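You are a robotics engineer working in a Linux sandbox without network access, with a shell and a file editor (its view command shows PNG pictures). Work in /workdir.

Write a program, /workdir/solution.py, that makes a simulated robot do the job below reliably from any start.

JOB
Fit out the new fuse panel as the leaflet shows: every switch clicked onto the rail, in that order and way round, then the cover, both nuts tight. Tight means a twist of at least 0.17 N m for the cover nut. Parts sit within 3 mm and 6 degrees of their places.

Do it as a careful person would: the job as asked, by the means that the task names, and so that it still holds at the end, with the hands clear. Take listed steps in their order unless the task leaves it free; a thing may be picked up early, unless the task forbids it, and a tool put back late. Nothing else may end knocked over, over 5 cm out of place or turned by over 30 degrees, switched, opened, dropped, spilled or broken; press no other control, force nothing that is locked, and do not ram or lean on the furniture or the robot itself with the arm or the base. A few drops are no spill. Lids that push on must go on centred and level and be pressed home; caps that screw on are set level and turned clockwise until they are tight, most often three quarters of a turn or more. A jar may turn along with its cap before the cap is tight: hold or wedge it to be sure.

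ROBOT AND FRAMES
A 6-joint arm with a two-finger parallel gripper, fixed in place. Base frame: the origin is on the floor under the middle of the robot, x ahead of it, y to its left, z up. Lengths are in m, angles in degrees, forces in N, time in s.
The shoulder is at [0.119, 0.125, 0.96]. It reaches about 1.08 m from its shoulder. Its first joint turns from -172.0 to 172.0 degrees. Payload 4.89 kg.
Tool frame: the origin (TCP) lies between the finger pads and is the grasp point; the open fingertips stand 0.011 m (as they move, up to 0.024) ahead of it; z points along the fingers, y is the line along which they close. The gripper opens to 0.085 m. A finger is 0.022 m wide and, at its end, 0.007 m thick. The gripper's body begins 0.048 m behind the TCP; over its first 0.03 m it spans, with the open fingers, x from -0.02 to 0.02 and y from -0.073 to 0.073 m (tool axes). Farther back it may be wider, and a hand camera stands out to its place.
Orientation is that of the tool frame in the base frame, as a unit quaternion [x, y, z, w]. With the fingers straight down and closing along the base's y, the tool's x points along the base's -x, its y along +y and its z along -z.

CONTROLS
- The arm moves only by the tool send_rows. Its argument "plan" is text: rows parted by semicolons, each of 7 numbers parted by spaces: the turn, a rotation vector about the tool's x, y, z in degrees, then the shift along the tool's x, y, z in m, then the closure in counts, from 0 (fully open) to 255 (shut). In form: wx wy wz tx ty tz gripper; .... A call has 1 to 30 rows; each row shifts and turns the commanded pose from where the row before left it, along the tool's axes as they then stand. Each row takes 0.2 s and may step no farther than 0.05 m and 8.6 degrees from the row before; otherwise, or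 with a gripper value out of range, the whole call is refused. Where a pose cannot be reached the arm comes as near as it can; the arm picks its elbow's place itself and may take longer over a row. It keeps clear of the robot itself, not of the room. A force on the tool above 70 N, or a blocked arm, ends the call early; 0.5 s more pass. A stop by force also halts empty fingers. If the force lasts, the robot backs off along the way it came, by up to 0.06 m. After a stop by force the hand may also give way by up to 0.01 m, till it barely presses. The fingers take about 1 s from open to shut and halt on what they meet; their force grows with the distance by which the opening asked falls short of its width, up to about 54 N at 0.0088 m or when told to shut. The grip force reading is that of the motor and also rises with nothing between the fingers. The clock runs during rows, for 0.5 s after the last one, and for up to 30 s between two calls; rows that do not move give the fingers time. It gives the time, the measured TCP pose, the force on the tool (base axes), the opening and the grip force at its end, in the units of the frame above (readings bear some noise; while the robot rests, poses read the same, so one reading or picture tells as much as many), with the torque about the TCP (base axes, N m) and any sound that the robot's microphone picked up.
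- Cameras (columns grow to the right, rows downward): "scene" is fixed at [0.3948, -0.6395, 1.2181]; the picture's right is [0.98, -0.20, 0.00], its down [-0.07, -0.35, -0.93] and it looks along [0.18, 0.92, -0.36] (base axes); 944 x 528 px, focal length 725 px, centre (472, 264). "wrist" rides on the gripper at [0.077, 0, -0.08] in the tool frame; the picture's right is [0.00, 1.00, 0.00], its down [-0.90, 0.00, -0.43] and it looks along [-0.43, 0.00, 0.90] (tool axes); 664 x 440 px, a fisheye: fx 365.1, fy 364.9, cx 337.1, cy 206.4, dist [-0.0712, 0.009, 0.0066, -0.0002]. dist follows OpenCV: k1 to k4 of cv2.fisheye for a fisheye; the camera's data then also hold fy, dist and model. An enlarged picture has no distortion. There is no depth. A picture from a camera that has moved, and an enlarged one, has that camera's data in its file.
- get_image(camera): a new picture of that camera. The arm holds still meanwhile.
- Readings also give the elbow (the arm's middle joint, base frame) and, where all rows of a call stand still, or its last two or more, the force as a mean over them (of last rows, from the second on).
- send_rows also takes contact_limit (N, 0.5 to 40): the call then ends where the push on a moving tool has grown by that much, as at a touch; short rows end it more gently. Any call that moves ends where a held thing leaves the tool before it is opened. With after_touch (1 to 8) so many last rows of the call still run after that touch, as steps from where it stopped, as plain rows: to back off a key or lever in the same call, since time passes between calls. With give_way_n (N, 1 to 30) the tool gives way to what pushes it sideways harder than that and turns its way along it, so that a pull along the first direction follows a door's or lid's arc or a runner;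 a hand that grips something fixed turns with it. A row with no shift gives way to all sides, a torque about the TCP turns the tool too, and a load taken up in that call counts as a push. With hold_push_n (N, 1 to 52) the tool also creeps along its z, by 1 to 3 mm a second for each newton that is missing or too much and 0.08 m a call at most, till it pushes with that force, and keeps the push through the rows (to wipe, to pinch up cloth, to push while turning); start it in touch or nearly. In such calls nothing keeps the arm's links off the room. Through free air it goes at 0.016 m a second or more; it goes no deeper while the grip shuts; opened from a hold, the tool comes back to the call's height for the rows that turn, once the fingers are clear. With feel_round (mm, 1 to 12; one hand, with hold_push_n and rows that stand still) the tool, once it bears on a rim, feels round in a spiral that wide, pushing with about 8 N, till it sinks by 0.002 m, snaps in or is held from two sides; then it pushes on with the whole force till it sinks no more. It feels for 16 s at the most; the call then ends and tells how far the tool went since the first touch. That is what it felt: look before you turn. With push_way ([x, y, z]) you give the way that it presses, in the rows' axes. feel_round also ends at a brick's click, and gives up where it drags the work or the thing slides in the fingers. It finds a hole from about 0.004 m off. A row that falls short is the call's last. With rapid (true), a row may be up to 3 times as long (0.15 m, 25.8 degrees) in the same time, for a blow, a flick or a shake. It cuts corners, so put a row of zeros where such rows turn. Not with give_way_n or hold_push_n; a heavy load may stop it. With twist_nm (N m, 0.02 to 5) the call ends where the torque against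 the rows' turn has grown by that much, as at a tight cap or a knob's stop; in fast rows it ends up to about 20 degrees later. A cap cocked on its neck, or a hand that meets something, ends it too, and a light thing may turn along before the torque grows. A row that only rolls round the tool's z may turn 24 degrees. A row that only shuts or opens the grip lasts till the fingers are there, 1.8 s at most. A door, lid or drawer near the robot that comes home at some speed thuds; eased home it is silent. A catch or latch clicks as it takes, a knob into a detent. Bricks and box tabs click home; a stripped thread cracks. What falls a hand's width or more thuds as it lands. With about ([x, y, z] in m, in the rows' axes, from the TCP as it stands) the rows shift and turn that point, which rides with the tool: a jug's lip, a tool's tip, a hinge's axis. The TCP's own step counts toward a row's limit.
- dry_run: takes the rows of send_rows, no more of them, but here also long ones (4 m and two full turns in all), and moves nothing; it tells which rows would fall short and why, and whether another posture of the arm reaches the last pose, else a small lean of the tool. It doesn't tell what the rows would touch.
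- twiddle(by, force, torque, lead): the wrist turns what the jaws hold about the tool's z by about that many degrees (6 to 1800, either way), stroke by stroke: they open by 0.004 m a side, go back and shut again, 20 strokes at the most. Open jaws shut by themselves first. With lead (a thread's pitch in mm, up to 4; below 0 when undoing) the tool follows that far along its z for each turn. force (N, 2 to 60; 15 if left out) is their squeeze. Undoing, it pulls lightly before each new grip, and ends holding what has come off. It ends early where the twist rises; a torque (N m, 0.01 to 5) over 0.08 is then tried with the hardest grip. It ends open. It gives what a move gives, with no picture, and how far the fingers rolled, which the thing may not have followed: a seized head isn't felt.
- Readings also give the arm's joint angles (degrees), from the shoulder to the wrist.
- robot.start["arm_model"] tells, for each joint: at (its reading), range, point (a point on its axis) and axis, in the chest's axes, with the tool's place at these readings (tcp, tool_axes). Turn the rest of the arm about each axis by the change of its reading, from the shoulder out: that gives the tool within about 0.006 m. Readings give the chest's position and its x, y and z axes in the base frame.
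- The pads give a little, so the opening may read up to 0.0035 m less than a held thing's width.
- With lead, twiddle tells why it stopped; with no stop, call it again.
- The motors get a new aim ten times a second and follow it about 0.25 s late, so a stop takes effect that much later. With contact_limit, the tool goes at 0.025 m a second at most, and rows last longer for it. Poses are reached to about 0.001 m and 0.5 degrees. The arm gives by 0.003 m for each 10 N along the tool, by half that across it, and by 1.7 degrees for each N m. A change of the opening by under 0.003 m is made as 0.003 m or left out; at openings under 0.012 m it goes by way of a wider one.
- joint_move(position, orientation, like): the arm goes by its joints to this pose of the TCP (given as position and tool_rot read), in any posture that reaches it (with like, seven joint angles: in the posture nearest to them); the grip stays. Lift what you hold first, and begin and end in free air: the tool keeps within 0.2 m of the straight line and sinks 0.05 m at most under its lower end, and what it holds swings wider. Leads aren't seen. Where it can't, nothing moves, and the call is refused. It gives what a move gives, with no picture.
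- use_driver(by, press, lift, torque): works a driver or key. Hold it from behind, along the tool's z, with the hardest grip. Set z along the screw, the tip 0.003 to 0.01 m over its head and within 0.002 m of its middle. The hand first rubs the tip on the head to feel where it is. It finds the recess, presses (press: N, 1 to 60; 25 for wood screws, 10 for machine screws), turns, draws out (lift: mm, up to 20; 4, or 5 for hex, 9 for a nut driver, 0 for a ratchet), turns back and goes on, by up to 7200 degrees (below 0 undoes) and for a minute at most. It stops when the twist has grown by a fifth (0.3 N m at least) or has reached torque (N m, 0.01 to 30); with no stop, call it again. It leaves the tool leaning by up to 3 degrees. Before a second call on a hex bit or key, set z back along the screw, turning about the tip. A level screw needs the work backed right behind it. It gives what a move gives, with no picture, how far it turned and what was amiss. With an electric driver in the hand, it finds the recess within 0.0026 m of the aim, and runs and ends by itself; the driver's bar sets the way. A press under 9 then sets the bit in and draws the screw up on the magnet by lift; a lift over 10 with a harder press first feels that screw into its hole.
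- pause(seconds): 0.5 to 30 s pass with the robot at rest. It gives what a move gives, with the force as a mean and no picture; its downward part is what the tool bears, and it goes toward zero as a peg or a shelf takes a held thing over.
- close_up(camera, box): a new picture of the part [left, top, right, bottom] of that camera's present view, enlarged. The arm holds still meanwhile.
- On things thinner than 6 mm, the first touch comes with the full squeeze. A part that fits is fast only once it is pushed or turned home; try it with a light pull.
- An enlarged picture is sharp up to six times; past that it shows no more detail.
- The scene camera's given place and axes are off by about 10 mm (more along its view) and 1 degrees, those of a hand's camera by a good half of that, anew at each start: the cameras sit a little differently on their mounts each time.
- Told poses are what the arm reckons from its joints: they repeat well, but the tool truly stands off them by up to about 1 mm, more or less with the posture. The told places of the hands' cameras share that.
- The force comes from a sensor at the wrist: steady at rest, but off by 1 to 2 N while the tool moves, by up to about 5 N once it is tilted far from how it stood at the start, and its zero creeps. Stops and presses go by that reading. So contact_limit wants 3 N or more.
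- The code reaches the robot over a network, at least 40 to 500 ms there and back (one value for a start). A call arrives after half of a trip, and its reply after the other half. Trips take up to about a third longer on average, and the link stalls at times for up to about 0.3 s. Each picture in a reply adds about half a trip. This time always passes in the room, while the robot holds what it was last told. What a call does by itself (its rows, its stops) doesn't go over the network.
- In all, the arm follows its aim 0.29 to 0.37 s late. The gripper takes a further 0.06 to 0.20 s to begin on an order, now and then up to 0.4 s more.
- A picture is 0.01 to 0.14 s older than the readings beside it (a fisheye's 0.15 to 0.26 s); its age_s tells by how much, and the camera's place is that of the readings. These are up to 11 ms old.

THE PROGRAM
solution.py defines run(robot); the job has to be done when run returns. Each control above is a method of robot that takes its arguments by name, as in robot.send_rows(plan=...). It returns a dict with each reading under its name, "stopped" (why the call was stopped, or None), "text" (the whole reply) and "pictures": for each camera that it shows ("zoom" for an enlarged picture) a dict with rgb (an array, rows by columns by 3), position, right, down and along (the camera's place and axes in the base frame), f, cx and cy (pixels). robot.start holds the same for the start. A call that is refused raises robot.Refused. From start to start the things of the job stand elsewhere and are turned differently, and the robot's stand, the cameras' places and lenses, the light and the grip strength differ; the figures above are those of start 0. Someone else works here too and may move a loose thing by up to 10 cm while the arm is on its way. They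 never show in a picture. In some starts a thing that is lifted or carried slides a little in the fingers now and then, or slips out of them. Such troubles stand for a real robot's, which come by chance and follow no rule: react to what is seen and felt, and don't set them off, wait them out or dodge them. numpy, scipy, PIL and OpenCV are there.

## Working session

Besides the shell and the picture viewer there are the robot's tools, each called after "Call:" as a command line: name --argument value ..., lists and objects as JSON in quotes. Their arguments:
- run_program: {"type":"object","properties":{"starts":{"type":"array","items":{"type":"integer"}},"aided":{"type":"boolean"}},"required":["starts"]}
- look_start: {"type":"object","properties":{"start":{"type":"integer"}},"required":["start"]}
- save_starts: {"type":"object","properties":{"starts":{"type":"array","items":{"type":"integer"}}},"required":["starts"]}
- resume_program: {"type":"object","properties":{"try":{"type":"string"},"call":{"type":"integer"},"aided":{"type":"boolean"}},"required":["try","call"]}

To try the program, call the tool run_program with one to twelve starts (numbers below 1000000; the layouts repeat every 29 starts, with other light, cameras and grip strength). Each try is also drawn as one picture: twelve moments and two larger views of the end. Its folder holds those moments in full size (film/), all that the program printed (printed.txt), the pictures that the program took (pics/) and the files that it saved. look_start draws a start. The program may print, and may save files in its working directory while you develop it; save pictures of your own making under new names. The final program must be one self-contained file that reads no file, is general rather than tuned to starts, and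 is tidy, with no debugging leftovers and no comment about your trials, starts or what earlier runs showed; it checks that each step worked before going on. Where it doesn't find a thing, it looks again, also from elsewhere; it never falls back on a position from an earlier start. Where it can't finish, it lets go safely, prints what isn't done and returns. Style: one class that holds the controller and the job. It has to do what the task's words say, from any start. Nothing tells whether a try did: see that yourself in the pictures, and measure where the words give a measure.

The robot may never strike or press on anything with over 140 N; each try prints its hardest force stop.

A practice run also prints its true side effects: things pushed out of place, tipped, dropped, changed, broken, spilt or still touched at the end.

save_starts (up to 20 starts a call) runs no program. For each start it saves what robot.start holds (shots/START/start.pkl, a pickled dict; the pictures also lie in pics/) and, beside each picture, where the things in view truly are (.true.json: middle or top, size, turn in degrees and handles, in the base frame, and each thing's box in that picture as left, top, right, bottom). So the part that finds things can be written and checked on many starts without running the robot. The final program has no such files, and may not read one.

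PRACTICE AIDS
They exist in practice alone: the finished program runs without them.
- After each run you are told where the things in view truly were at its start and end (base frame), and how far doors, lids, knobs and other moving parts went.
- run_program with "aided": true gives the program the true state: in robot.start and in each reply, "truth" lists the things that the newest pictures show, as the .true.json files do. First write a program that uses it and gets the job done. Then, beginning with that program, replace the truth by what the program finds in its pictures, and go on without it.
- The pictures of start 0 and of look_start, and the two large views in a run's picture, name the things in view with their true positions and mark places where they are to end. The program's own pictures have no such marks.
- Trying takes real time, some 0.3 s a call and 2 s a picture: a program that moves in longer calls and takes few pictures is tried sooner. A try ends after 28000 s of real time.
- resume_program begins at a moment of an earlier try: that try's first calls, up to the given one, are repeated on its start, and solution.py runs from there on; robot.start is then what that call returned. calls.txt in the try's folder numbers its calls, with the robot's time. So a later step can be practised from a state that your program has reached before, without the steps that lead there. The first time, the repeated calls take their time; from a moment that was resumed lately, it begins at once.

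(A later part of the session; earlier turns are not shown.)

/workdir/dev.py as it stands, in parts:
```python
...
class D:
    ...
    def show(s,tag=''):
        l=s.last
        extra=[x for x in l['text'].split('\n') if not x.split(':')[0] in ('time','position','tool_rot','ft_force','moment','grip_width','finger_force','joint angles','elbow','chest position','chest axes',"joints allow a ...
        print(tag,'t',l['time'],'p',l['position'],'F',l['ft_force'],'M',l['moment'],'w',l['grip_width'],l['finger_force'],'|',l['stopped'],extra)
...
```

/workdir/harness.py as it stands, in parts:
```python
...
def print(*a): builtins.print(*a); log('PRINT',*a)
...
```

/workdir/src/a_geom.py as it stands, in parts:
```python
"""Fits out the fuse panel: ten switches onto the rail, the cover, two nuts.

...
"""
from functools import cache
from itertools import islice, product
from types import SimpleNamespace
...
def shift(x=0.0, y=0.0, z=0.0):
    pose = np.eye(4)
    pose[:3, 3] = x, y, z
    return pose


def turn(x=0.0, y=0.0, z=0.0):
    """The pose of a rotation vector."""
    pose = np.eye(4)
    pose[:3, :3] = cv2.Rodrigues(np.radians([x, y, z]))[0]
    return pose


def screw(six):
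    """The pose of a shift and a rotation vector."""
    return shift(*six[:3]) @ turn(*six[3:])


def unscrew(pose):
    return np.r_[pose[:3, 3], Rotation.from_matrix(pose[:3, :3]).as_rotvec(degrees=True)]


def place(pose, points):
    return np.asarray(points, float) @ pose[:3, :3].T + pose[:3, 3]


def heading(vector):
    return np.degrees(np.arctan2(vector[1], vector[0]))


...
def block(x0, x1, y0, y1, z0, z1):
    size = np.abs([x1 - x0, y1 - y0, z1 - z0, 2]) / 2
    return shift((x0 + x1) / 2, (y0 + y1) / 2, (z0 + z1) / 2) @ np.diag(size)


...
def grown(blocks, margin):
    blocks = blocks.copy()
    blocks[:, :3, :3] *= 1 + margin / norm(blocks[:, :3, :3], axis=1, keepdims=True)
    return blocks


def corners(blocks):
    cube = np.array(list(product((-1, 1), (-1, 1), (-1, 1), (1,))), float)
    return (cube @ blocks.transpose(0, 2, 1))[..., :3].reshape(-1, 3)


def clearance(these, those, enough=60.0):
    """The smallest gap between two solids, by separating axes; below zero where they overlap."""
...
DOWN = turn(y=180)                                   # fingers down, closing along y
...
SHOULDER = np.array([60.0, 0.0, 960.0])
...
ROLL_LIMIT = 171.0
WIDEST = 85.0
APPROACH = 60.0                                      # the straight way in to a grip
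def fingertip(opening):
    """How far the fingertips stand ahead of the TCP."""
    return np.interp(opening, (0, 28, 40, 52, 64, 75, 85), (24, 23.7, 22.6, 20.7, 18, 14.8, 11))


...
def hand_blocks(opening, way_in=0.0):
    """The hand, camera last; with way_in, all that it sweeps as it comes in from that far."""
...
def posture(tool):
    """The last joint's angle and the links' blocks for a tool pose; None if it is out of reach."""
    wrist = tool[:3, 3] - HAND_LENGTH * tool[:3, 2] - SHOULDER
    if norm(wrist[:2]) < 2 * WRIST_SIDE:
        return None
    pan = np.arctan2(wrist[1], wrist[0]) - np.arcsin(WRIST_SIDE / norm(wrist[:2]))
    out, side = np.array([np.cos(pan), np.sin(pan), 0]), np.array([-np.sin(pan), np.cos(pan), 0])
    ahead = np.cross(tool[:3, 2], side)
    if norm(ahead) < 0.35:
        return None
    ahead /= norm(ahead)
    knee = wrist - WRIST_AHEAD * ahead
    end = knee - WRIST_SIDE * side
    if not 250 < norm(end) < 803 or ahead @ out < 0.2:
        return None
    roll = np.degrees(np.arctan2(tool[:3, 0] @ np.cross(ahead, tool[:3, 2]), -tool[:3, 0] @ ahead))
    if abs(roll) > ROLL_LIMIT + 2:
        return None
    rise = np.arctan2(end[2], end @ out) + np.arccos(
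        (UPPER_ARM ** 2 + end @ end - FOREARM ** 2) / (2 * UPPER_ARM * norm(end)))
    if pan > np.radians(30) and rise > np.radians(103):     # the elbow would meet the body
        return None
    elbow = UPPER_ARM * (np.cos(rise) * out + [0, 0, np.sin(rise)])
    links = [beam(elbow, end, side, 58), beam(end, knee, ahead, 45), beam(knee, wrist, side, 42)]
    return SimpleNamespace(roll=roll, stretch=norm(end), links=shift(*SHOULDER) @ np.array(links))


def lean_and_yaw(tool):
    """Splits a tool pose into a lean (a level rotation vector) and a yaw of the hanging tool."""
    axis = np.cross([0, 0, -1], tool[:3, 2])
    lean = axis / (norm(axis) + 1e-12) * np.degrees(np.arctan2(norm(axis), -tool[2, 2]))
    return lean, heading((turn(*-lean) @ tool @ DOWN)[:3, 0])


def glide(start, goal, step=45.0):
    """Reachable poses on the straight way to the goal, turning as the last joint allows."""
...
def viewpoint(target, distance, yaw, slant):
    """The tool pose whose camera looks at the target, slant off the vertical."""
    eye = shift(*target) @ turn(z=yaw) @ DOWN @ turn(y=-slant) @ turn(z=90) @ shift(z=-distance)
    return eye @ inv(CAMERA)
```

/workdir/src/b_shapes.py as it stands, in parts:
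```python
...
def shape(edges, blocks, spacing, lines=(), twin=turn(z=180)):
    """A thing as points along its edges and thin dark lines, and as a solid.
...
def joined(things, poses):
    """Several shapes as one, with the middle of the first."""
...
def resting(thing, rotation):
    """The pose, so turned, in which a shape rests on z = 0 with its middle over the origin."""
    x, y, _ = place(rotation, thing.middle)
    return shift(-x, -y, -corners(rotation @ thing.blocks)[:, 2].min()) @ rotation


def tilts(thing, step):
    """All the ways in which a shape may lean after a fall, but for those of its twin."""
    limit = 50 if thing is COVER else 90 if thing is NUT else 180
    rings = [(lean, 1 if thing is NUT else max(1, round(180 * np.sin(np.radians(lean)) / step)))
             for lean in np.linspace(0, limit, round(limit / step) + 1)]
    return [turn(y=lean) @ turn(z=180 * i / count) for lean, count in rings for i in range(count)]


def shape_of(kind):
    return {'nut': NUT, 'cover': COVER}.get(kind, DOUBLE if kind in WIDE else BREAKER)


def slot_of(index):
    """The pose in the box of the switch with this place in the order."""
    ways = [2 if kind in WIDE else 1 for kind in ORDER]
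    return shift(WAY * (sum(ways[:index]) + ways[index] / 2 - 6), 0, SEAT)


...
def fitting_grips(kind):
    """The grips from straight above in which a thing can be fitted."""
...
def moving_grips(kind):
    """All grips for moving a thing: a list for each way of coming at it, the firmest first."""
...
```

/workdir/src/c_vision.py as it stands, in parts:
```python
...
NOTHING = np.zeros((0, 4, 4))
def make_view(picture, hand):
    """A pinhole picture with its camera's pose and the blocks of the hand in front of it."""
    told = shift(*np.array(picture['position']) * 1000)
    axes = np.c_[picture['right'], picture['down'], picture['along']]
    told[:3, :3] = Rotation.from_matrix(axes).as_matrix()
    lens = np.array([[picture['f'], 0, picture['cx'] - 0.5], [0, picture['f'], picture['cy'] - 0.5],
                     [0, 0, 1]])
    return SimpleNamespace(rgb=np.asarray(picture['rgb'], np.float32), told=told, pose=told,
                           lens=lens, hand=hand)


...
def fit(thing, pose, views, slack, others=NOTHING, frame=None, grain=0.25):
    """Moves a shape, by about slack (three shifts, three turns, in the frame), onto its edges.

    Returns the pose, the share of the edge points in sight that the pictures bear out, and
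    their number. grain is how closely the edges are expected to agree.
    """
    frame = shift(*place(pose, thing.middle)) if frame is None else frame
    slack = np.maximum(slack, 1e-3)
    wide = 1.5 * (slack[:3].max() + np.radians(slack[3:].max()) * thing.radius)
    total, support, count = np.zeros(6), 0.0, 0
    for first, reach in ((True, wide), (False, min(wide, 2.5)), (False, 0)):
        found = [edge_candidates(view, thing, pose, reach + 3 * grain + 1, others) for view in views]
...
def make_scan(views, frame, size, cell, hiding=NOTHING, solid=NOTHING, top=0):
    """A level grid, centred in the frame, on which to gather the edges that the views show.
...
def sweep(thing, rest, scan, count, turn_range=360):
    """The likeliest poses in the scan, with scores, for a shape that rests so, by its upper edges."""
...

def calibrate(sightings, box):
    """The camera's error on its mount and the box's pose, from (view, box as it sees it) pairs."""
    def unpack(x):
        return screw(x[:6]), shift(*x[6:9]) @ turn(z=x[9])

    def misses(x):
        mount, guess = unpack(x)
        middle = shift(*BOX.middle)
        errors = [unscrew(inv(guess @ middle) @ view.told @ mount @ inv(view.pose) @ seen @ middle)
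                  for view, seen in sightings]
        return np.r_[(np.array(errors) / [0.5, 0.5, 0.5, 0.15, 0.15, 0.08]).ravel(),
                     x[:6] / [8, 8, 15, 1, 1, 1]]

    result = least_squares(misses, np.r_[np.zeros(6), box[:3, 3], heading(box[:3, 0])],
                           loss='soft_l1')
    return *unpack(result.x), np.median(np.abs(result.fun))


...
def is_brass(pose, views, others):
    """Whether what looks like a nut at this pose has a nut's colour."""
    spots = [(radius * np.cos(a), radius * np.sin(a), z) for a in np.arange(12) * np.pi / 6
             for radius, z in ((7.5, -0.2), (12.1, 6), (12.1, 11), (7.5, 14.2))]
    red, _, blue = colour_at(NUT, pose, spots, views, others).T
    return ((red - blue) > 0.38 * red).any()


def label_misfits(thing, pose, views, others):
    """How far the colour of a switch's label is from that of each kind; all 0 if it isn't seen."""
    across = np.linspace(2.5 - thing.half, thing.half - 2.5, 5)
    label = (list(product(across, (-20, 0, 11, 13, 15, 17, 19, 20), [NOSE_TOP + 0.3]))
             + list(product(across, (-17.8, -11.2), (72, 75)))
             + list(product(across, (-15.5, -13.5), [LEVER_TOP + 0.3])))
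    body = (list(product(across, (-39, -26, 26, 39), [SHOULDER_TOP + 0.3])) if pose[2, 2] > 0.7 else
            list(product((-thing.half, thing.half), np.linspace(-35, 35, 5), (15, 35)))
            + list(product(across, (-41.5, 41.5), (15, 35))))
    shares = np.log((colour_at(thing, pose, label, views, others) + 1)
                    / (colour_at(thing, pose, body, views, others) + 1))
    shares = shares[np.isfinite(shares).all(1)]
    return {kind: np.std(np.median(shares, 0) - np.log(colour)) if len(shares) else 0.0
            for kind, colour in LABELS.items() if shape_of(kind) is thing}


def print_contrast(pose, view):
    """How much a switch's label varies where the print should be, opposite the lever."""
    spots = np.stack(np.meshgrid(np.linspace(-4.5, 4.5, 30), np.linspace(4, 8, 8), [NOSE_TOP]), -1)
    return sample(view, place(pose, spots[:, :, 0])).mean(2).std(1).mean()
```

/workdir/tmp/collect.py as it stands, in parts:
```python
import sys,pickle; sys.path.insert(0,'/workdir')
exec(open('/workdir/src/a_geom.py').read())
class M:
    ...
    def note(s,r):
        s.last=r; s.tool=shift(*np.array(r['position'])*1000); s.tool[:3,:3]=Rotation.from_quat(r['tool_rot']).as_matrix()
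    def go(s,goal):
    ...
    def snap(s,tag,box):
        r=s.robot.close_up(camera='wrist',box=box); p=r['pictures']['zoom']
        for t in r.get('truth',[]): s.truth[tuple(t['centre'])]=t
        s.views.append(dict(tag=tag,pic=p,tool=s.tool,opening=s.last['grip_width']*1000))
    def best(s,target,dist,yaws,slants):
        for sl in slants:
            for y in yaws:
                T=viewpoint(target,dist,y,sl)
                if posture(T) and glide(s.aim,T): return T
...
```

```bash
cd /workdir && cat > src/d_job.py <<'EOF'


# ---------------------------------------------------------------- the controller and the job

UPRIGHT, SIDE, END = np.eye(4), turn(y=90), turn(x=90)       # how a part may rest
ATTEMPTS = 8


class PanelFitter:
    """A step raises RuntimeError when it goes wrong; the job then looks round and tries it again."""

    def __init__(self, robot):
        self.robot = robot
        self.sounds = ''
        self.read(robot.start)
        self.aim, self.closure = self.tool, 0     # what the arm and the fingers were last told
        self.mount = np.eye(4)                    # the wrist camera's error on its mount
        self.table = 740.0                        # a first guess; the box gives the true height
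        self.box = self.leaflet = None
        self.outline = np.zeros((0, 1, 2), np.float32)      # all within it is table
        self.loose, self.fitted = [], []          # parts: shape, pose, kind, misfits of the label
        self.held = self.grip = self.in_hand = None
        self.surveys = 0
        self.in_doubt = False                     # whether the loose parts have to be found anew
        self.falls = []                           # spots where a part may have come down askew

    # ------------------------------------------------------------ moving

    def read(self, reply):
        self.reply = reply
        self.tool = shift(*np.array(reply['position']) * 1000)
        self.tool[:3, :3] = Rotation.from_quat(reply['tool_rot']).as_matrix()
        self.opening = reply['grip_width'] * 1000
        self.force = np.array(reply.get('mean force', reply['ft_force']))
        self.sounds += str(reply.get('heard', ''))

    def send(self, poses, **limits):
        """Runs a row to each pose. Returns whether one of the limits ended the move."""
        for first in range(0, len(poses), 30):
            path = [self.aim] + poses[first:first + 30]
            steps = [unscrew(inv(a) @ b) for a, b in zip(path, path[1:])]
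            plan = '; '.join('%.4f %.4f %.4f %.6f %.6f %.6f %d'
                             % (*step[3:], *step[:3] / 1000, self.closure) for step in steps)
            self.read(self.robot.send_rows(plan=plan, **limits))
            stopped = self.reply['stopped'] or ''
            fell_short = 'out of reach' in self.reply['text']
            self.aim = self.tool if stopped or fell_short else path[-1]
            if "row's line" in stopped:
                way = (path[-1] - path[0])[:3, 3]
                left = (path[-1] - self.tool)[:3, 3] @ way / (way @ way + 1e-9)
                self.aim = shift(*-left * way) @ path[-1]
            if self.held and self.opening < self.grip.width - 5:
                kind, self.held = self.held.kind, None
                self.falls.append(self.tool[:3, 3])
                raise RuntimeError(f'the {kind} part slipped out of the fingers')
            if 'asked' in stopped:
                return True
            if stopped or fell_short:
                raise RuntimeError(stopped or 'the arm fell short')
        return False

    def move(self, goal, step=45.0, **limits):
        poses = glide(self.aim, goal, step)
        if poses is None:
            raise RuntimeError('a straight move is out of reach')
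        return self.send(poses + [goal] * (0 if limits else 2), **limits)      # still rows to settle

    def nudge(self, change, step=45.0, **limits):
        """Moves by a change of pose in the base frame."""
        return self.move(change @ self.aim, step, **limits)

    def rise(self, height):
        """Goes straight up by this much, or as far as the arm reaches."""
        for part_way in np.arange(height, 0, -10):
            if glide(self.aim, shift(z=part_way) @ self.aim, 20):
                self.nudge(shift(z=part_way), 20)
                break

    def bring(self, goal):
        """Moves until the measured pose is the goal, taking up the play in the joints."""
        self.move(goal)
        for _ in range(3):
            error = unscrew(inv(self.tool) @ goal)
            if norm(error[:2]) < 0.35 and abs(error[2]) < 0.8 and norm(error[3:]) < 0.3:
                break
            self.move(self.aim @ screw(0.6 * error))

    def mend_aim(self):
        """In free air, draws the aim towards the measured pose; stops and pushes set them apart."""
        drift = unscrew(inv(self.aim) @ self.tool)
        gains = 1 if norm(drift[:3]) > 1.5 else 0.5, 1 if norm(drift[3:]) > 0.6 else 0.2
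        self.aim = self.aim @ screw(drift * np.repeat(gains, 3))

    def set_fingers(self, opening):
        self.closure = int(np.clip(round(255 * (1 - opening / WIDEST)), 0, 255))
        self.send([self.aim] * 2)

    def world(self, without=None):
        """All that stands on the table, as blocks."""
        solids = [part.pose @ part.shape.blocks for part in self.loose + self.fitted
                  if part is not without and part is not self.held]
        solids += [pose @ thing.blocks for thing, pose in ((BOX, self.box), (LEAFLET, self.leaflet))
                   if pose is not None]
        return np.concatenate([NOTHING] + solids)

    def route(self, goal):
        """A clear way to the goal, over all loose parts, as poses for rows; None if there is none."""
        if not posture(goal):
            return None
        world = np.concatenate([self.world(), [block(-2e3, 2e3, -2e3, 2e3, 0, self.table)]])
        load = np.concatenate([hand_blocks(round(self.opening)),
                               self.in_hand @ self.held.shape.blocks if self.held else NOTHING])

        def gap(pose):
            arm = posture(pose)
            return clearance(np.concatenate([pose @ load, arm.links if arm else NOTHING]), world, 20)

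        ends = [(end, min(gap(end) - 1, 8)) for end in (self.aim, goal)]
        if ends[1][1] < 1:
            return None

        def margin(pose):
            """The gap to keep: a wide one, but for the way straight up from the ends."""
            return min(18, *(least + 0.2 * norm((pose - end)[:2, 3]) + 12 * norm((pose - end)[:3, :3])
                             for end, least in ends))

        def clear(start, end):
            poses = glide(start, end, 15)
            return poses and all(gap(pose) >= margin(pose) for pose in poses)

        def raised(pose, height):
            lift = max(self.table + height - corners(pose @ load)[:, 2].min(), 0)
            inward = (SHOULDER - pose[:3, 3]) * [1, 1, 0]
            tries = [shift(*inward / norm(inward) * pull + [0, 0, lift]) @ pose
                     for pull in (0, 15, 40, 80, 140, -40, -90)]
            return next(filter(posture, tries), pose)

        for bend, height in product((None, 620, 500), (96, 115, 145, 180, 220, 270, 330)):
            stops = [self.aim, raised(self.aim, height), raised(goal, height), goal]
            if bend:
                middle = (stops[1][:3, 3] + stops[2][:3, 3]) / 2 - SHOULDER
                middle[:2] *= bend / norm(middle[:2])
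                stops.insert(2, shift(*SHOULDER + middle) @ turn(z=heading(middle)) @ DOWN)
            legs = [leg for leg in zip(stops, stops[1:]) if norm(leg[0] - leg[1]) > 1e-6]
            if all(clear(*leg) for leg in legs):
                return [pose for leg in legs for pose in glide(*leg) + [leg[1]]] + [goal] * 2
        return None

    def travel(self, goal):
        self.mend_aim()
        poses = self.route(goal)
        if poses is None:
            raise RuntimeError('there is no clear way for the arm')
        self.send(poses)
        self.mend_aim()
        if norm(unscrew(inv(self.aim) @ goal)) > 1.5:
            self.move(goal)

    # ------------------------------------------------------------ looking

    def picture(self):
        reply = self.robot.close_up(camera='wrist', box=[132, 6, 532, 406])
        self.sounds += str(reply.get('heard', ''))
        hand = grown(hand_blocks(round(self.opening))[:-1], 5 if self.box is None else 0.5)
        view = make_view(reply['pictures']['zoom'], self.tool @ hand)
        view.pose = view.told @ self.mount
        return view

    def look_from(self, poses):
        """A picture from the first of these poses that the arm can get to, in a list."""
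        self.mend_aim()
        for route in filter(None, map(self.route, poses)):
            self.send(route)
            return [self.picture()]
        return []

    def survey(self):
        """Pictures of the whole bench from above, each time from other places than the last."""
        self.set_fingers(WIDEST)
        stagger, side = ((0, 150), (11, 190), (-9, 165))[self.surveys % 3]
        self.surveys += 1
        stations = [(540, a) for a in (-12, 14, 40, 66)] + [(810, a) for a in (66, 46, 27, 8, -12)]
        views = []
        for radius, angle in stations:
            target = place(shift(*SHOULDER[:2], self.table) @ turn(z=angle + stagger), [radius, 0, 0])
            views += self.look_from(viewpoint(target, 490, angle + stagger + side, slant)
                                    for slant in (0, 6, 12, 18))
        return views

    def look_about(self, spot):
        """Close pictures of a spot from all sides."""
        self.set_fingers(WIDEST)
        target = np.r_[spot[:2], self.table + 30]
        views = []
        for side in range(-150, 151, 50):
            views += self.look_from(viewpoint(target, distance, heading(spot) + side, slant)
                                    for distance in (330, 400) for slant in (24, 15, 33, 5))
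        return views

    def find_box(self, views):
        """Finds the box, as well as an uncalibrated camera allows."""
        guesses = []
        for view in views:
            scan = make_scan([view], shift(*view.pose[:2, 3], self.table), (1100, 1100), 4)
            guesses += [(*guess, view) for guess in sweep(BOX, UPRIGHT, scan, 1, 180)]
        guesses.sort(key=lambda guess: -guess[0])
        fits = [fit(BOX, pose, [view], [6, 6, 14, 0.7, 0.7, 1.5]) for _, pose, view in guesses[:4]]
        box, support, count = max(fits, key=lambda found: found[1] * found[2], default=(None, 0, 0))
        if support < 0.55 or count < 400:
            raise RuntimeError('the box was not found')
        self.box = box if box[:2, 1] @ box[:2, 3] > 0 else box @ BOX.twin

    def find_leaflet(self, views):
        box = self.box @ BOX.blocks
        scan = make_scan(views, self.box @ shift(y=220), (1300, 900), 4, box)
        fits = [fit(LEAFLET, pose, views, [25, 6, 0, 0, 0, 2], box, pose, 2)
                for _, pose in sweep(LEAFLET, turn(z=-30), scan, 4, 60)]
        pose, support, _ = max(fits, key=lambda found: found[1])
        if support < 0.6:
            raise RuntimeError('the leaflet was not found')
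        self.leaflet = pose

    def calibrate(self, views, slack):
        """Measures the camera's mount, the box's pose and the table's height together."""
        fits = [(view, *fit(BOX, self.box, [view], slack)) for view in views]
        sightings = [(view, pose) for view, pose, support, count in fits
                     if support > 0.55 and count > 400]
        self.mount, self.box, misfit = mount_and_box(sightings, self.box)
        self.table = self.box[2, 3]
        for view in views:
            view.pose = view.told @ self.mount
        return len(sightings) >= 6 and misfit < 1

    def missing(self, parts=None):
        """The kinds that the job needs and that aren't among these parts, or among all known ones."""
        kinds = list(ORDER) + ['cover', 'nut', 'nut']
        for part in self.fitted + self.loose if parts is None else parts:
            kinds.remove(part.kind)
        return kinds

    def lacks(self, thing):
        return any(shape_of(kind) is thing for kind in self.missing())

    def share_out_kinds(self):
        """Gives the loose parts the kinds still to be fitted, as their labels' colours suit best."""
        kinds = self.missing(self.fitted)
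        costs = [[part.misfits.get(kind, 1e3) for kind in kinds] for part in self.loose]
        for i, j in zip(*linear_sum_assignment(costs)):
            self.loose[i].kind = kinds[j]

    def adopt(self, guesses, views):
        """Adds the missing parts that the views bear out, from guesses of (shape, pose, slack)."""
        known = self.world()
        found = [(thing, *fit(thing, start, views, slack, known, grain=0.5))
                 for thing, pose, slack in guesses for start in (pose, pose @ thing.twin)]
        for thing, pose, support, count in sorted(found, key=lambda hit: -hit[2]):
            others = self.world()
            if (support > 0.46 and count > 30 and self.lacks(thing)
                    and self.has_room(thing, pose, others, 2.5)
                    and (thing is not NUT or is_brass(pose, views, others))):
                misfits = label_misfits(thing, pose, views, others)
                self.loose.append(SimpleNamespace(shape=thing, pose=pose, kind=None, misfits=misfits))
                self.share_out_kinds()

    def has_room(self, thing, pose, others, overlap):
        """Whether a shape can be at this pose without going into the table or other things."""
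        blocks = pose @ thing.blocks
        return corners(blocks)[:, 2].min() > self.table - overlap and clearance(blocks, others) > -overlap

    def search_table(self, views):
        """Looks for missing parts that rest flat on the table."""
        common = [(BREAKER, UPRIGHT, 24), (DOUBLE, UPRIGHT, 8), (DOUBLE, SIDE, 8), (BREAKER, SIDE, 8),
                  (NUT, UPRIGHT, 14)]
        rare = [(BREAKER, END, 6), (DOUBLE, END, 4), (NUT, SIDE, 10)]
        for cell, rests in ((4, [(COVER, UPRIGHT, 2)]), (2.5, common), (2.5, rare)):
            known, guesses = self.world(), []
            scan = make_scan(views, self.box, (1450, 900), cell, known)
            for thing, rotation, count in rests:
                span = 360 if rotation is not UPRIGHT else 1 if thing is NUT else 180
                slack = [3, 3, 0, 0, 0, min(4, span / 4, 240 / thing.radius)]
                if self.lacks(thing):
                    guesses += [(thing, pose, slack) for _, pose
                                in sweep(thing, resting(thing, rotation), scan, count, span)
                                if self.has_room(thing, pose, known, 5)]
            self.adopt(guesses, views)

    def search_about(self, spot):
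        """Looks closely at the parts near a spot, and for missing ones that lie there in any way."""
        views = self.look_about(spot)
        for part in [part for part in self.loose if norm(part.pose[:2, 3] - spot[:2]) < 150]:
            others, lean = self.world(part), min(5, 300 / part.shape.radius)
            flat, free = (fit(part.shape, part.pose, views, slack, others, grain=0.5)
                          for slack in ([2, 2, 0, 0, 0, lean / 2], [3, 3, 3, lean, lean, lean]))
            part.pose, support, _ = free if free[1] > flat[1] + 0.04 else flat
            if support < 0.52:
                self.loose = [other for other in self.loose if other is not part]
        for thing, cell, step in ((COVER, 7, 6), (DOUBLE, 5, 12), (BREAKER, 5, 12), (NUT, 2.5, 18)):
            if self.lacks(thing):
                known, size = self.world(), 300 + 2 * thing.radius
                scan = make_scan(views, shift(*spot[:2], self.table), (size, size), cell, solid=known, top=100)
                hits = sorted((hit for tilt in tilts(thing, step)
                               for hit in sweep(thing, resting(thing, tilt), scan, 4)), key=lambda hit: -hit[0])
                guesses = ((thing, pose, [0.7 * cell] * 3 + [step / 2] * 3) for _, pose in hits
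                           if self.has_room(thing, pose, known, 1.6 * cell))
                self.adopt(islice(guesses, 30), views)

    def take_stock(self, views):
        """Finds all loose parts anew, looking from more places as long as any is missing."""
        self.loose = []
        self.search_table(views)
        for spot in self.falls:
            self.search_about(spot)
        for _ in range(2):
            if self.missing():
                self.search_table(self.survey())
        for x, y in ((-90, 0), (90, 0), (-120, 160), (120, 160)):
            if self.missing() and self.falls:
                self.search_about(place(self.box, [x, y, 0]))
        if not self.missing() and all(map(self.lies_flat, self.loose)):
            self.falls = []
        spots = corners(self.world())[:, None, :2].astype(np.float32)
        self.outline = cv2.convexHull(np.concatenate([self.outline, spots]))
        self.in_doubt = False

    def lies_flat(self, part):
        lowest = corners(part.pose @ part.shape.blocks)[:, 2].min()
        return np.abs(part.pose[2, :3]).max() > 0.9995 and lowest < self.table + 1.5

    def confirm(self, part, slack=4.0):
        """Measures a loose part in a new picture, and makes sure that its neighbours haven't moved."""
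        view = self.picture()
        near = [other for other in self.loose
                if other is not part and norm((other.pose - part.pose)[:2, 3]) < 220]
        for other in [part] + near:
            spin = 0 if other.shape is NUT and abs(other.pose[2, 2]) > 0.9 else min(1, 60 / other.shape.radius)
            pose, support, count = fit(other.shape, other.pose, [view], [slack, slack, 0.4, 0, 0, spin * slack],
                                       self.world(other), grain=0.35)
            in_view = count > 0.3 * len(other.shape.points)
            if other is part and support > 0.42:
                part.pose = shift(z=part.pose[2, 3] - pose[2, 3]) @ pose
            elif other is part or (in_view and support < 0.33):
                raise RuntimeError(f'the {other.kind} part is not where it was')
        return view

    def inspect(self, part, view):
        """Checks an upright part's kind and way round from close by; returns whether both held."""
        kind, others, poses = part.kind, self.world(part), (part.pose, part.pose @ part.shape.twin)
        if kind in ORDER:
            as_thought, reverse = (print_contrast(pose, view) for pose in poses)
        else:
            as_thought, reverse = (fit(part.shape, pose, [view], [1, 1, 0, 0, 0, 0], others)[1] for pose in poses)
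        part.pose = poses[int(reverse > as_thought)]
        misfits = label_misfits(part.shape, part.pose, [view], others)
        part.misfits = {name: part.misfits[name] + 4 * misfit for name, misfit in misfits.items()}
        self.share_out_kinds()
        return part.kind == kind and as_thought >= reverse

    def measure_held(self, view):
        """Updates how the held part sits in the fingers; returns whether the picture showed it."""
        pads = self.tool @ shift(z=fingertip(self.opening) - 8)
        spin = {'nut': 0, 'cover': 0.5}.get(self.held.kind, 0.6)
        near, far = (fit(self.held.shape, self.tool @ self.in_hand, [view], slack, self.world(), pads)
                     for slack in ([0.6, 0.6, 0.6, 0.6, 1, spin], [7, 1, 7, 1, 12, spin]))
        pose, support, _ = far if far[1] > near[1] + 0.04 else near
        if support > 0.48:
            self.in_hand = inv(self.tool) @ pose
        return support > 0.48

    def held_well(self):
        """Whether the held part still sits so in the fingers that it can be fitted."""
        tips = place(inv(self.in_hand), [(x, 0, fingertip(self.opening)) for x in (-11, 11)])
        (x, _, z), slope = tips.mean(0), abs(tips[0, 2] - tips[1, 2])
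        if self.held.shape is NUT:
            return slope < 1.5 and abs(self.in_hand[0, 3]) < 4 and 3 < z < 11
        if self.held.shape is COVER:
            return slope < 3 and z < 14
        return slope < 3 and z < NOSE_TOP - 10 and x - 11 > -self.held.shape.half - 0.3

    def sight(self):
        """Measures the held part and returns the box's pose, both from one picture."""
        view = self.picture()
        if not (self.measure_held(view) and self.held_well()):
            raise RuntimeError(f'the {self.held.kind} part has shifted in the fingers')
        panel = joined([BOX] + [part.shape for part in self.fitted],
                       [np.eye(4)] + [inv(self.box) @ part.pose for part in self.fitted])
        carried = self.tool @ self.in_hand
        box, support, count = fit(panel, self.box, [view], [1, 1, 0.7, 0.15, 0.15, 0.2],
                                  grown(carried @ self.held.shape.blocks, 1), shift(*carried[:3, 3]))
        return box if support > 0.4 and count > 60 else self.box

    def in_place(self, part):
        """Whether a picture, or else a closer look from all sides, shows a part where it belongs."""
        def shown_by(views):
            pose, support, _ = fit(part.shape, part.pose, views, [1.5, 1.5, 2, 1, 1, 1], self.world(part))
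            error = unscrew(inv(part.pose) @ pose)
            return support > 0.42 and np.abs(error).max() < 2.2

        return shown_by([self.picture()]) or shown_by(self.look_about(part.pose[:3, 3]))

    # ------------------------------------------------------------ planning

    def merit(self, pose, grip, world):
        """How well the hand gets at a thing at this pose with this grip; None if it can't."""
        tool = pose @ grip.tool
        if tool[2, 2] > -0.5 or corners(tool @ hand_blocks(grip.width))[:, 2].min() < self.table + 1.4:
            return None
        arms = [posture(p) for p in (tool, tool @ shift(z=-APPROACH), shift(z=40) @ tool)]
        if not all(arms) or max(abs(arm.roll) for arm in arms) > ROLL_LIMIT - 3:
            return None
        stretch = max(arm.stretch for arm in arms)
        hand = np.concatenate([tool @ hand_blocks(grip.opening, APPROACH), arms[0].links, arms[1].links])
        gap = clearance(hand, world, 12)
        if gap < 2 or stretch > 798:
            return None
        return grip.merit + gap / 6 - 1 - (1 + tool[2, 2]) - max(stretch - 770, 0) / 50

    def fitting_options(self, part, pose, world):
        """The (merit, grip) pairs with which a part at this pose can be taken up and fitted."""
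        rated = [(self.merit(pose, grip, world), grip) for grip in fitting_grips(part.kind)]
        return [pair for pair in rated if pair[0] is not None]

    def free_places(self, part, near, rotations, world):
        """Poses on clear table for a part, turned in these ways, the nearest first."""
        spots = place(self.box, list(product(range(-600, 601, 35), range(-280, 400, 35), [0])))
        spots = np.concatenate([[[*near[:2], self.table]], spots])
        for spot in sorted(spots, key=lambda spot: norm(spot - near)):
            if (cv2.pointPolygonTest(self.outline, (spot[0], spot[1]), True) < 35
                    or clearance(shift(*spot) @ block(-9, 9, -9, 9, 0, 30)[None], world) < 18):
                continue
            for rotation, yaw in product(rotations, range(0, 360, 30)):
                pose = shift(*spot) @ turn(z=yaw) @ resting(part.shape, rotation)
                if clearance(pose @ part.shape.blocks, world, 20) > 16:
                    yield pose

    def moves(self, part, pose, steps, keep_clear=NOTHING):
        """Yields (merit, grip, new pose): first moves of so many that end in a fitting grip."""
        world = self.world(part)
        rotations = [UPRIGHT] if steps == 1 else [SIDE, inv(SIDE)]
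        picks = []
        if part is self.held and steps + (pose is part.pose) > 1:
            picks = [(0, SimpleNamespace(**{**vars(self.grip), 'tool': inv(self.in_hand)}))]
        for group in () if picks else moving_grips(part.kind):
            if min((rotation @ group[0].tool)[2, 2] for rotation in rotations) < -0.5:
                rated = ((self.merit(pose, grip, world), grip) for grip in group)
                picks += islice((pair for pair in rated if pair[0] is not None), 1)
        picks = sorted(picks, key=lambda pair: -pair[0])[:14]
        middle, taken = place(pose, part.shape.middle), np.concatenate([world, keep_clear])
        for goal in self.free_places(part, middle, rotations, taken) if picks else ():
            rated = [(pick, self.merit(goal, grip, world), grip) for pick, grip in picks]
            rated = [(pick + put, grip) for pick, put, grip in rated if put is not None]
            if not rated:
                continue
            then = (self.fitting_options(part, goal, world) if steps == 1
                    else list(islice(self.moves(part, goal, 1), 1)))
            if then:
                merit, grip = max(rated, key=lambda pair: pair[0])
                change = unscrew(inv(pose) @ goal)
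                effort = norm(change[:3]) / 300 + norm(change[3:]) / 200
                yield merit + max(option[0] for option in then) - effort, grip, goal

    def plan_move(self, part, keep_clear=NOTHING):
        """A grip and a new pose that bring a part nearer to being fitted; None if there are none."""
        plans = []
        for steps, count in ((1, 40), (2, 8)):
            plans += [(merit - 1.5 * steps, grip, goal) for merit, grip, goal in
                      islice(self.moves(part, part.pose, steps, keep_clear), count)]
            if plans and max(plan[0] for plan in plans) > -2.5:
                break
        return max(plans, key=lambda plan: plan[0])[1:] if plans else None

    def next_move(self, kind):
        """The part to take up next, the grip, and where to set it down (None: it is to be fitted)."""
        wanted = [part for part in self.loose if part.kind == kind]
        askew = sorted((part for part in self.loose if not self.lies_flat(part)),
                       key=lambda part: -place(part.pose, part.shape.middle)[2])
        for parts in [[part] for part in askew] + [wanted]:
            options = [(merit, part, grip) for part in parts if part.kind == kind
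                       for merit, grip in self.fitting_options(part, part.pose, self.world(part))]
            if options:
                return *max(options, key=lambda option: option[0])[1:], None
            for part in parts:
                if plan := self.plan_move(part):
                    return part, *plan
        for part in wanted:                       # hemmed in: a neighbour has to go
            room = shift(*part.pose[:3, 3]) @ block(-130, 130, -130, 130, -100, 100)[None]
            for other in self.loose:
                if other is not part and norm((other.pose - part.pose)[:2, 3]) < 130:
                    if plan := self.plan_move(other, room):
                        return other, *plan
        raise RuntimeError(f'no {kind} part is in sight and within reach')

    # ------------------------------------------------------------ handling

    def reach(self, part, grip):
        """Brings the open fingers in line with a part; returns a picture of it."""
        self.set_fingers(grip.opening)
        self.travel(part.pose @ grip.tool @ shift(z=-APPROACH))
        return self.confirm(part)

    def grasp(self, part, grip):
        tool = part.pose @ grip.tool
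        self.move(tool @ shift(z=-32))
        try:
            if self.move(tool, 8, contact_limit=6):
                raise RuntimeError(f'the fingers met something on the way to the {part.kind} part')
            self.confirm(part, 2.5)
            if (abs(inv(self.tool) @ part.pose @ grip.tool)[:3, 3] > (4, 3, 4.5)).any():
                raise RuntimeError(f'the {part.kind} part is not between the fingers')
            self.set_fingers(0)
            if abs(self.opening - grip.width) > 3.5:
                raise RuntimeError(f'the fingers did not close on the {part.kind} part')
        except RuntimeError:
            self.falls.append(part.pose[:3, 3])
            self.let_go(grip.opening)
            raise
        self.held, self.grip, self.in_hand = part, grip, inv(self.tool) @ part.pose
        self.in_hand[1, 3] -= (inv(self.tool) @ part.pose @ grip.tool)[1, 3]    # the fingers centre it
        if self.nudge(shift(z=14), 6, contact_limit=40):
            self.let_go(grip.opening)
            raise RuntimeError(f'the {part.kind} part is stuck')
        self.nudge(shift(z=26))

    def let_go(self, opening):
        """Opens the fingers and draws them back."""
        self.held = None
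        self.set_fingers(opening)
        self.move(self.aim @ shift(z=-APPROACH), 20)

    def set_down(self, pose):
        part = self.held
        self.travel(shift(z=35) @ pose @ inv(self.in_hand))
        for height in (9, 4):
            if self.measure_held(self.picture()):
                self.move(shift(z=height) @ pose @ inv(self.in_hand))
        self.move(shift(z=-6) @ pose @ inv(self.in_hand), 1.5, contact_limit=4)
        part.pose = pose
        self.let_go(self.grip.opening)
        self.confirm(part)

    def fetch(self, kind):
        """Takes up a part of this kind in a fitting grip, first setting it upright if need be."""
        if self.in_doubt:
            self.take_stock(self.survey())
        for _ in range(10):
            part, grip, goal = self.next_move(kind)
            view = self.reach(part, grip)
            if goal is not None:
                self.grasp(part, grip)
                self.set_down(goal)
            elif self.inspect(part, view):
                return self.grasp(part, grip)
        raise RuntimeError(f'no {kind} part could be brought into a fitting grip')

    def hover(self, pose_in_box, box):
        """The tool's pose that puts the held part at this pose in the box."""
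        return box @ pose_in_box @ inv(self.in_hand)

    def leave_fitted(self, pose):
        """Lets go of the held part, which now belongs to the panel."""
        part = self.held
        part.pose = pose
        self.loose = [other for other in self.loose if other is not part]
        self.fitted.append(part)
        self.let_go(self.opening + 5.5)

    def check_last_fitted(self):
        if not self.in_place(self.fitted[-1]):
            part = self.fitted.pop()
            self.falls.append(part.pose[:3, 3])
            raise RuntimeError(f'the {part.kind} part does not sit in its place')

    def recover(self):
        """Frees the hand after a mishap, and puts down what it still holds."""
        self.in_doubt = True
        if not self.held and self.closure == 255:
            self.set_fingers(self.opening + 6)
        self.rise(40)
        if self.held:
            self.held.pose = self.tool @ self.in_hand
            plan = self.plan_move(self.held)
            if not plan:
                raise RuntimeError(f'there is no place to put the {self.held.kind} part down')
            self.set_down(plan[1])

    # ------------------------------------------------------------ the job

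    def get_bearings(self):
        """Finds the box, the leaflet's stand and the parts, and calibrates the camera on the box."""
        self.box = self.leaflet = None
        self.mount = np.eye(4)
        self.rise(self.table + 370 - self.aim[2, 3])
        views = self.survey()
        self.find_box(views)
        self.calibrate(views, [12, 12, 12, 1, 1, 1.5])
        self.find_leaflet(views)
        close, middle, yaw = [], place(self.box, BOX.middle), heading(self.box[:3, 0])
        for side, slant in ((180, 0), (180, 35), (135, 15), (90, 30), (45, 15), (0, 35), (-45, 15)):
            close += self.look_from(viewpoint(middle, 300, yaw + side, slant + more) for more in (0, 10, 20))
        self.calibrate(views + close, [10, 10, 10, 1, 1, 1.5])
        if not self.calibrate(views + close, [2, 2, 2, 0.4, 0.4, 0.4]):
            raise RuntimeError('the pictures of the box do not agree')
        self.find_leaflet(views)
        self.take_stock(views)

    def fit_switch(self, index):
        self.fetch(ORDER[index])
        slot = slot_of(index)
        low = STOP_TOP - SEAT + 4 if index == len(ORDER) - 1 else 10
        self.travel(self.hover(shift(3, 0, LEVER_TOP + 10) @ slot, self.box))
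        box = self.sight()
        self.move(self.hover(shift(3, 0, LEVER_TOP + 2) @ slot, box))
        if self.move(self.hover(shift(3, 0, low) @ slot, box), 10, contact_limit=8):
            raise RuntimeError('the switch met something on its way into the box')
        for x, y in ((0, 0), (0, 0), (-0.4, 0.8), (-0.4, -0.8), (0.6, 0), (0, 1.6), (0, -1.6)):
            seat = self.hover(shift(x, y) @ slot, self.sight())
            self.bring(shift(z=low) @ seat)
            self.sounds = ''
            self.nudge(shift(z=-low - 1.5), 2, contact_limit=7)
            if self.tool[2, 3] - seat[2, 3] < 3 and self.press_home():
                self.leave_fitted(self.box @ slot)
                return self.check_last_fitted()
            self.nudge(shift(z=seat[2, 3] + low - self.aim[2, 3]))
        raise RuntimeError('the switch did not click onto the rail')

    def press_home(self):
        """Pushes harder and harder, straight down, and eases off; returns whether the switch clicked."""
        rest = self.aim
        while 'snap' not in self.sounds and self.force[2] < 56 and rest[2, 3] - self.aim[2, 3] < 35:
            self.nudge(shift(*0.08 * self.force[:2], -np.clip((56 - self.force[2]) / 4, 1.5, 5)), 2.5)
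        self.move(shift(z=self.tool[2, 3] - rest[2, 3] + 0.5) @ rest, 5)
        return 'snap' in self.sounds

    def fit_cover(self):
        self.fetch('cover')
        seat = shift(z=RIM)
        high, low = SEAT + LEVER_TOP - RIM + 5, SEAT + NOSE_TOP - RIM + 2.5
        self.travel(self.hover(shift(z=high + 12) @ seat, self.box))
        box = self.sight()
        self.move(self.hover(shift(z=high) @ seat, box))
        for x, y, yaw in ((0, 0, 0), (0, 0, 0), (0.7, 0, 0), (-0.7, 0, 0), (0, 0.7, 0), (0, -0.7, 0),
                          (0, 0, 0.3), (0, 0, -0.3)):
            goal = self.hover(shift(x, y) @ turn(z=yaw) @ seat, self.sight())
            self.bring(shift(z=low) @ goal)
            self.nudge(shift(z=-low - 2), 2, contact_limit=6)
            if self.tool[2, 3] - goal[2, 3] < 2:
                self.leave_fitted(self.box @ seat)
                return self.check_last_fitted()
            self.nudge(shift(z=goal[2, 3] + low - self.aim[2, 3]))
        raise RuntimeError('the cover did not go over the switches and studs')

    def start_nut(self, side):
        """Sets a nut on its stud and gives it most of a turn."""
        def over_stud(box, yaw, x, y, height):
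            spot = place(box, [STUD_X * side + x, y, STUD_TOP + height])
            return shift(*spot) @ turn(z=yaw) @ DOWN @ shift(*-self.in_hand[:3, 3])

        self.fetch('nut')
        wound = min(range(0, 360, 5),             # the yaw that leaves the last joint most of a turn
                    key=lambda yaw: abs(roll_of(over_stud(self.box, yaw, 0, 0, 0)) + 163))
        self.travel(over_stud(self.box, wound, 0, 0, 25))
        self.move(over_stud(self.sight(), wound, 0, 0, 5))
        for x, y in ((0, 0), (0, 0), (1, 0), (-1, 0), (0, 1), (0, -1)):
            self.bring(over_stud(self.sight(), wound, x, y, 4))
            above = self.tool[2, 3]
            self.nudge(shift(z=-15), 1.5, contact_limit=4)
            self.send([self.aim] * 4, hold_push_n=5)
            if above - self.tool[2, 3] > 10:
                break
            self.nudge(shift(z=above - self.tool[2, 3] + 3))
            self.mend_aim()
        else:
            raise RuntimeError('the nut did not go onto its stud')
        start = self.aim
        if self.send([start @ turn(z=12 * i) for i in range(1, 27)], hold_push_n=5, twist_nm=0.15):
            self.move(start)
            raise RuntimeError('the nut binds on its stud')
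        self.leave_fitted(shift(*(self.tool @ self.in_hand)[:2, 3], self.table + RIM + 3))

    def tighten_nut(self):
        """Screws the last nut down in short strokes, which keep the fingers off the switch beside it."""
        nut = self.fitted[-1]
        axis = nut.pose @ shift(z=6 + fingertip(24)) @ turn(z=heading(self.box[:3, 0]))
        middle = min((axis @ turn(z=yaw) @ DOWN for yaw in (0, 180)), key=lambda pose: abs(roll_of(pose)))
        self.set_fingers(30)
        self.travel(shift(z=35) @ middle)
        if self.move(middle, 5, contact_limit=6):
            raise RuntimeError('the fingers did not get down to the nut')
        for _ in range(45):
            self.move(middle @ turn(z=-36))
            self.set_fingers(0)
            idle = self.reply['moment'][2]
            stroke = [middle @ turn(z=angle) @ shift(z=1) for angle in range(-27, 37, 9)]
            tight = self.send(stroke, twist_nm=0.25) and idle - self.reply['moment'][2] > 0.2
            self.set_fingers(30)
            if tight:
                break
        self.rise(60)
        if not (tight and self.in_place(nut)):
            raise RuntimeError('the nut is not tight down on the cover')

    def attempt(self, name, step):
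        """Runs a step until it works; returns whether it did."""
        for attempt in range(ATTEMPTS):
            try:
                if attempt:
                    self.recover()
                step()
                return True
            except (RuntimeError, self.robot.Refused) as trouble:
                print(f'{name}: {trouble}')
        return False

    def withdraw(self):
        """Leaves the hand empty and clear of the work."""
        if self.held:
            self.nudge(shift(z=self.table + 25 - self.aim[2, 3]), 4, contact_limit=4)
            self.let_go(self.grip.opening)
        self.rise(self.table + 260 - self.aim[2, 3])

    def run(self):
        steps = [('finding the box and the parts', self.get_bearings)]
        steps += [(f'switch {index + 1} ({kind})', partial(self.fit_switch, index))
                  for index, kind in enumerate(ORDER)]
        steps += [('the cover', self.fit_cover)]
        for name, side in (('left', -1), ('right', 1)):
            steps += [(f'starting the {name} nut', partial(self.start_nut, side)),
                      (f'tightening the {name} nut', self.tighten_nut)]
        while steps and self.attempt(*steps[0]):
            steps.pop(0)
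        if steps:
            self.attempt('freeing the hand', self.recover)
        self.attempt('withdrawing', self.withdraw)
        print('Not done: ' + ', '.join(name for name, _ in steps) if steps else 'The panel is fitted out.')


def run(robot):
    PanelFitter(robot).run()
EOF
python3 - <<'EOF'
import re
p='/workdir/src/a_geom.py'; s=open(p).read()
s=s.replace("from functools import cache\n","from functools import cache, partial\n")
s=s.replace('''def lean_and_yaw(tool):''','''def roll_of(tool):
    """The last joint's angle for a tool pose; infinite if it is out of reach."""
    return getattr(posture(tool), 'roll', np.inf)


def lean_and_yaw(tool):''')
open(p,'w').write(s)
p='/workdir/src/c_vision.py'; s=open(p).read()
s=s.replace("def calibrate(sightings, box):","def mount_and_box(sightings, box):")
s=s.replace('''    """How far the colour of a switch's label is from that of each kind; all 0 if it isn't seen."""
''','''    """How far a part's label is in colour from each kind of its shape; all 0 if it isn't seen."""
    if thing is NUT or thing is COVER:
        return {'nut' if thing is NUT else 'cover': 0.0}
''')
open(p,'w').write(s)
EOF
```

```text
(no output)
```

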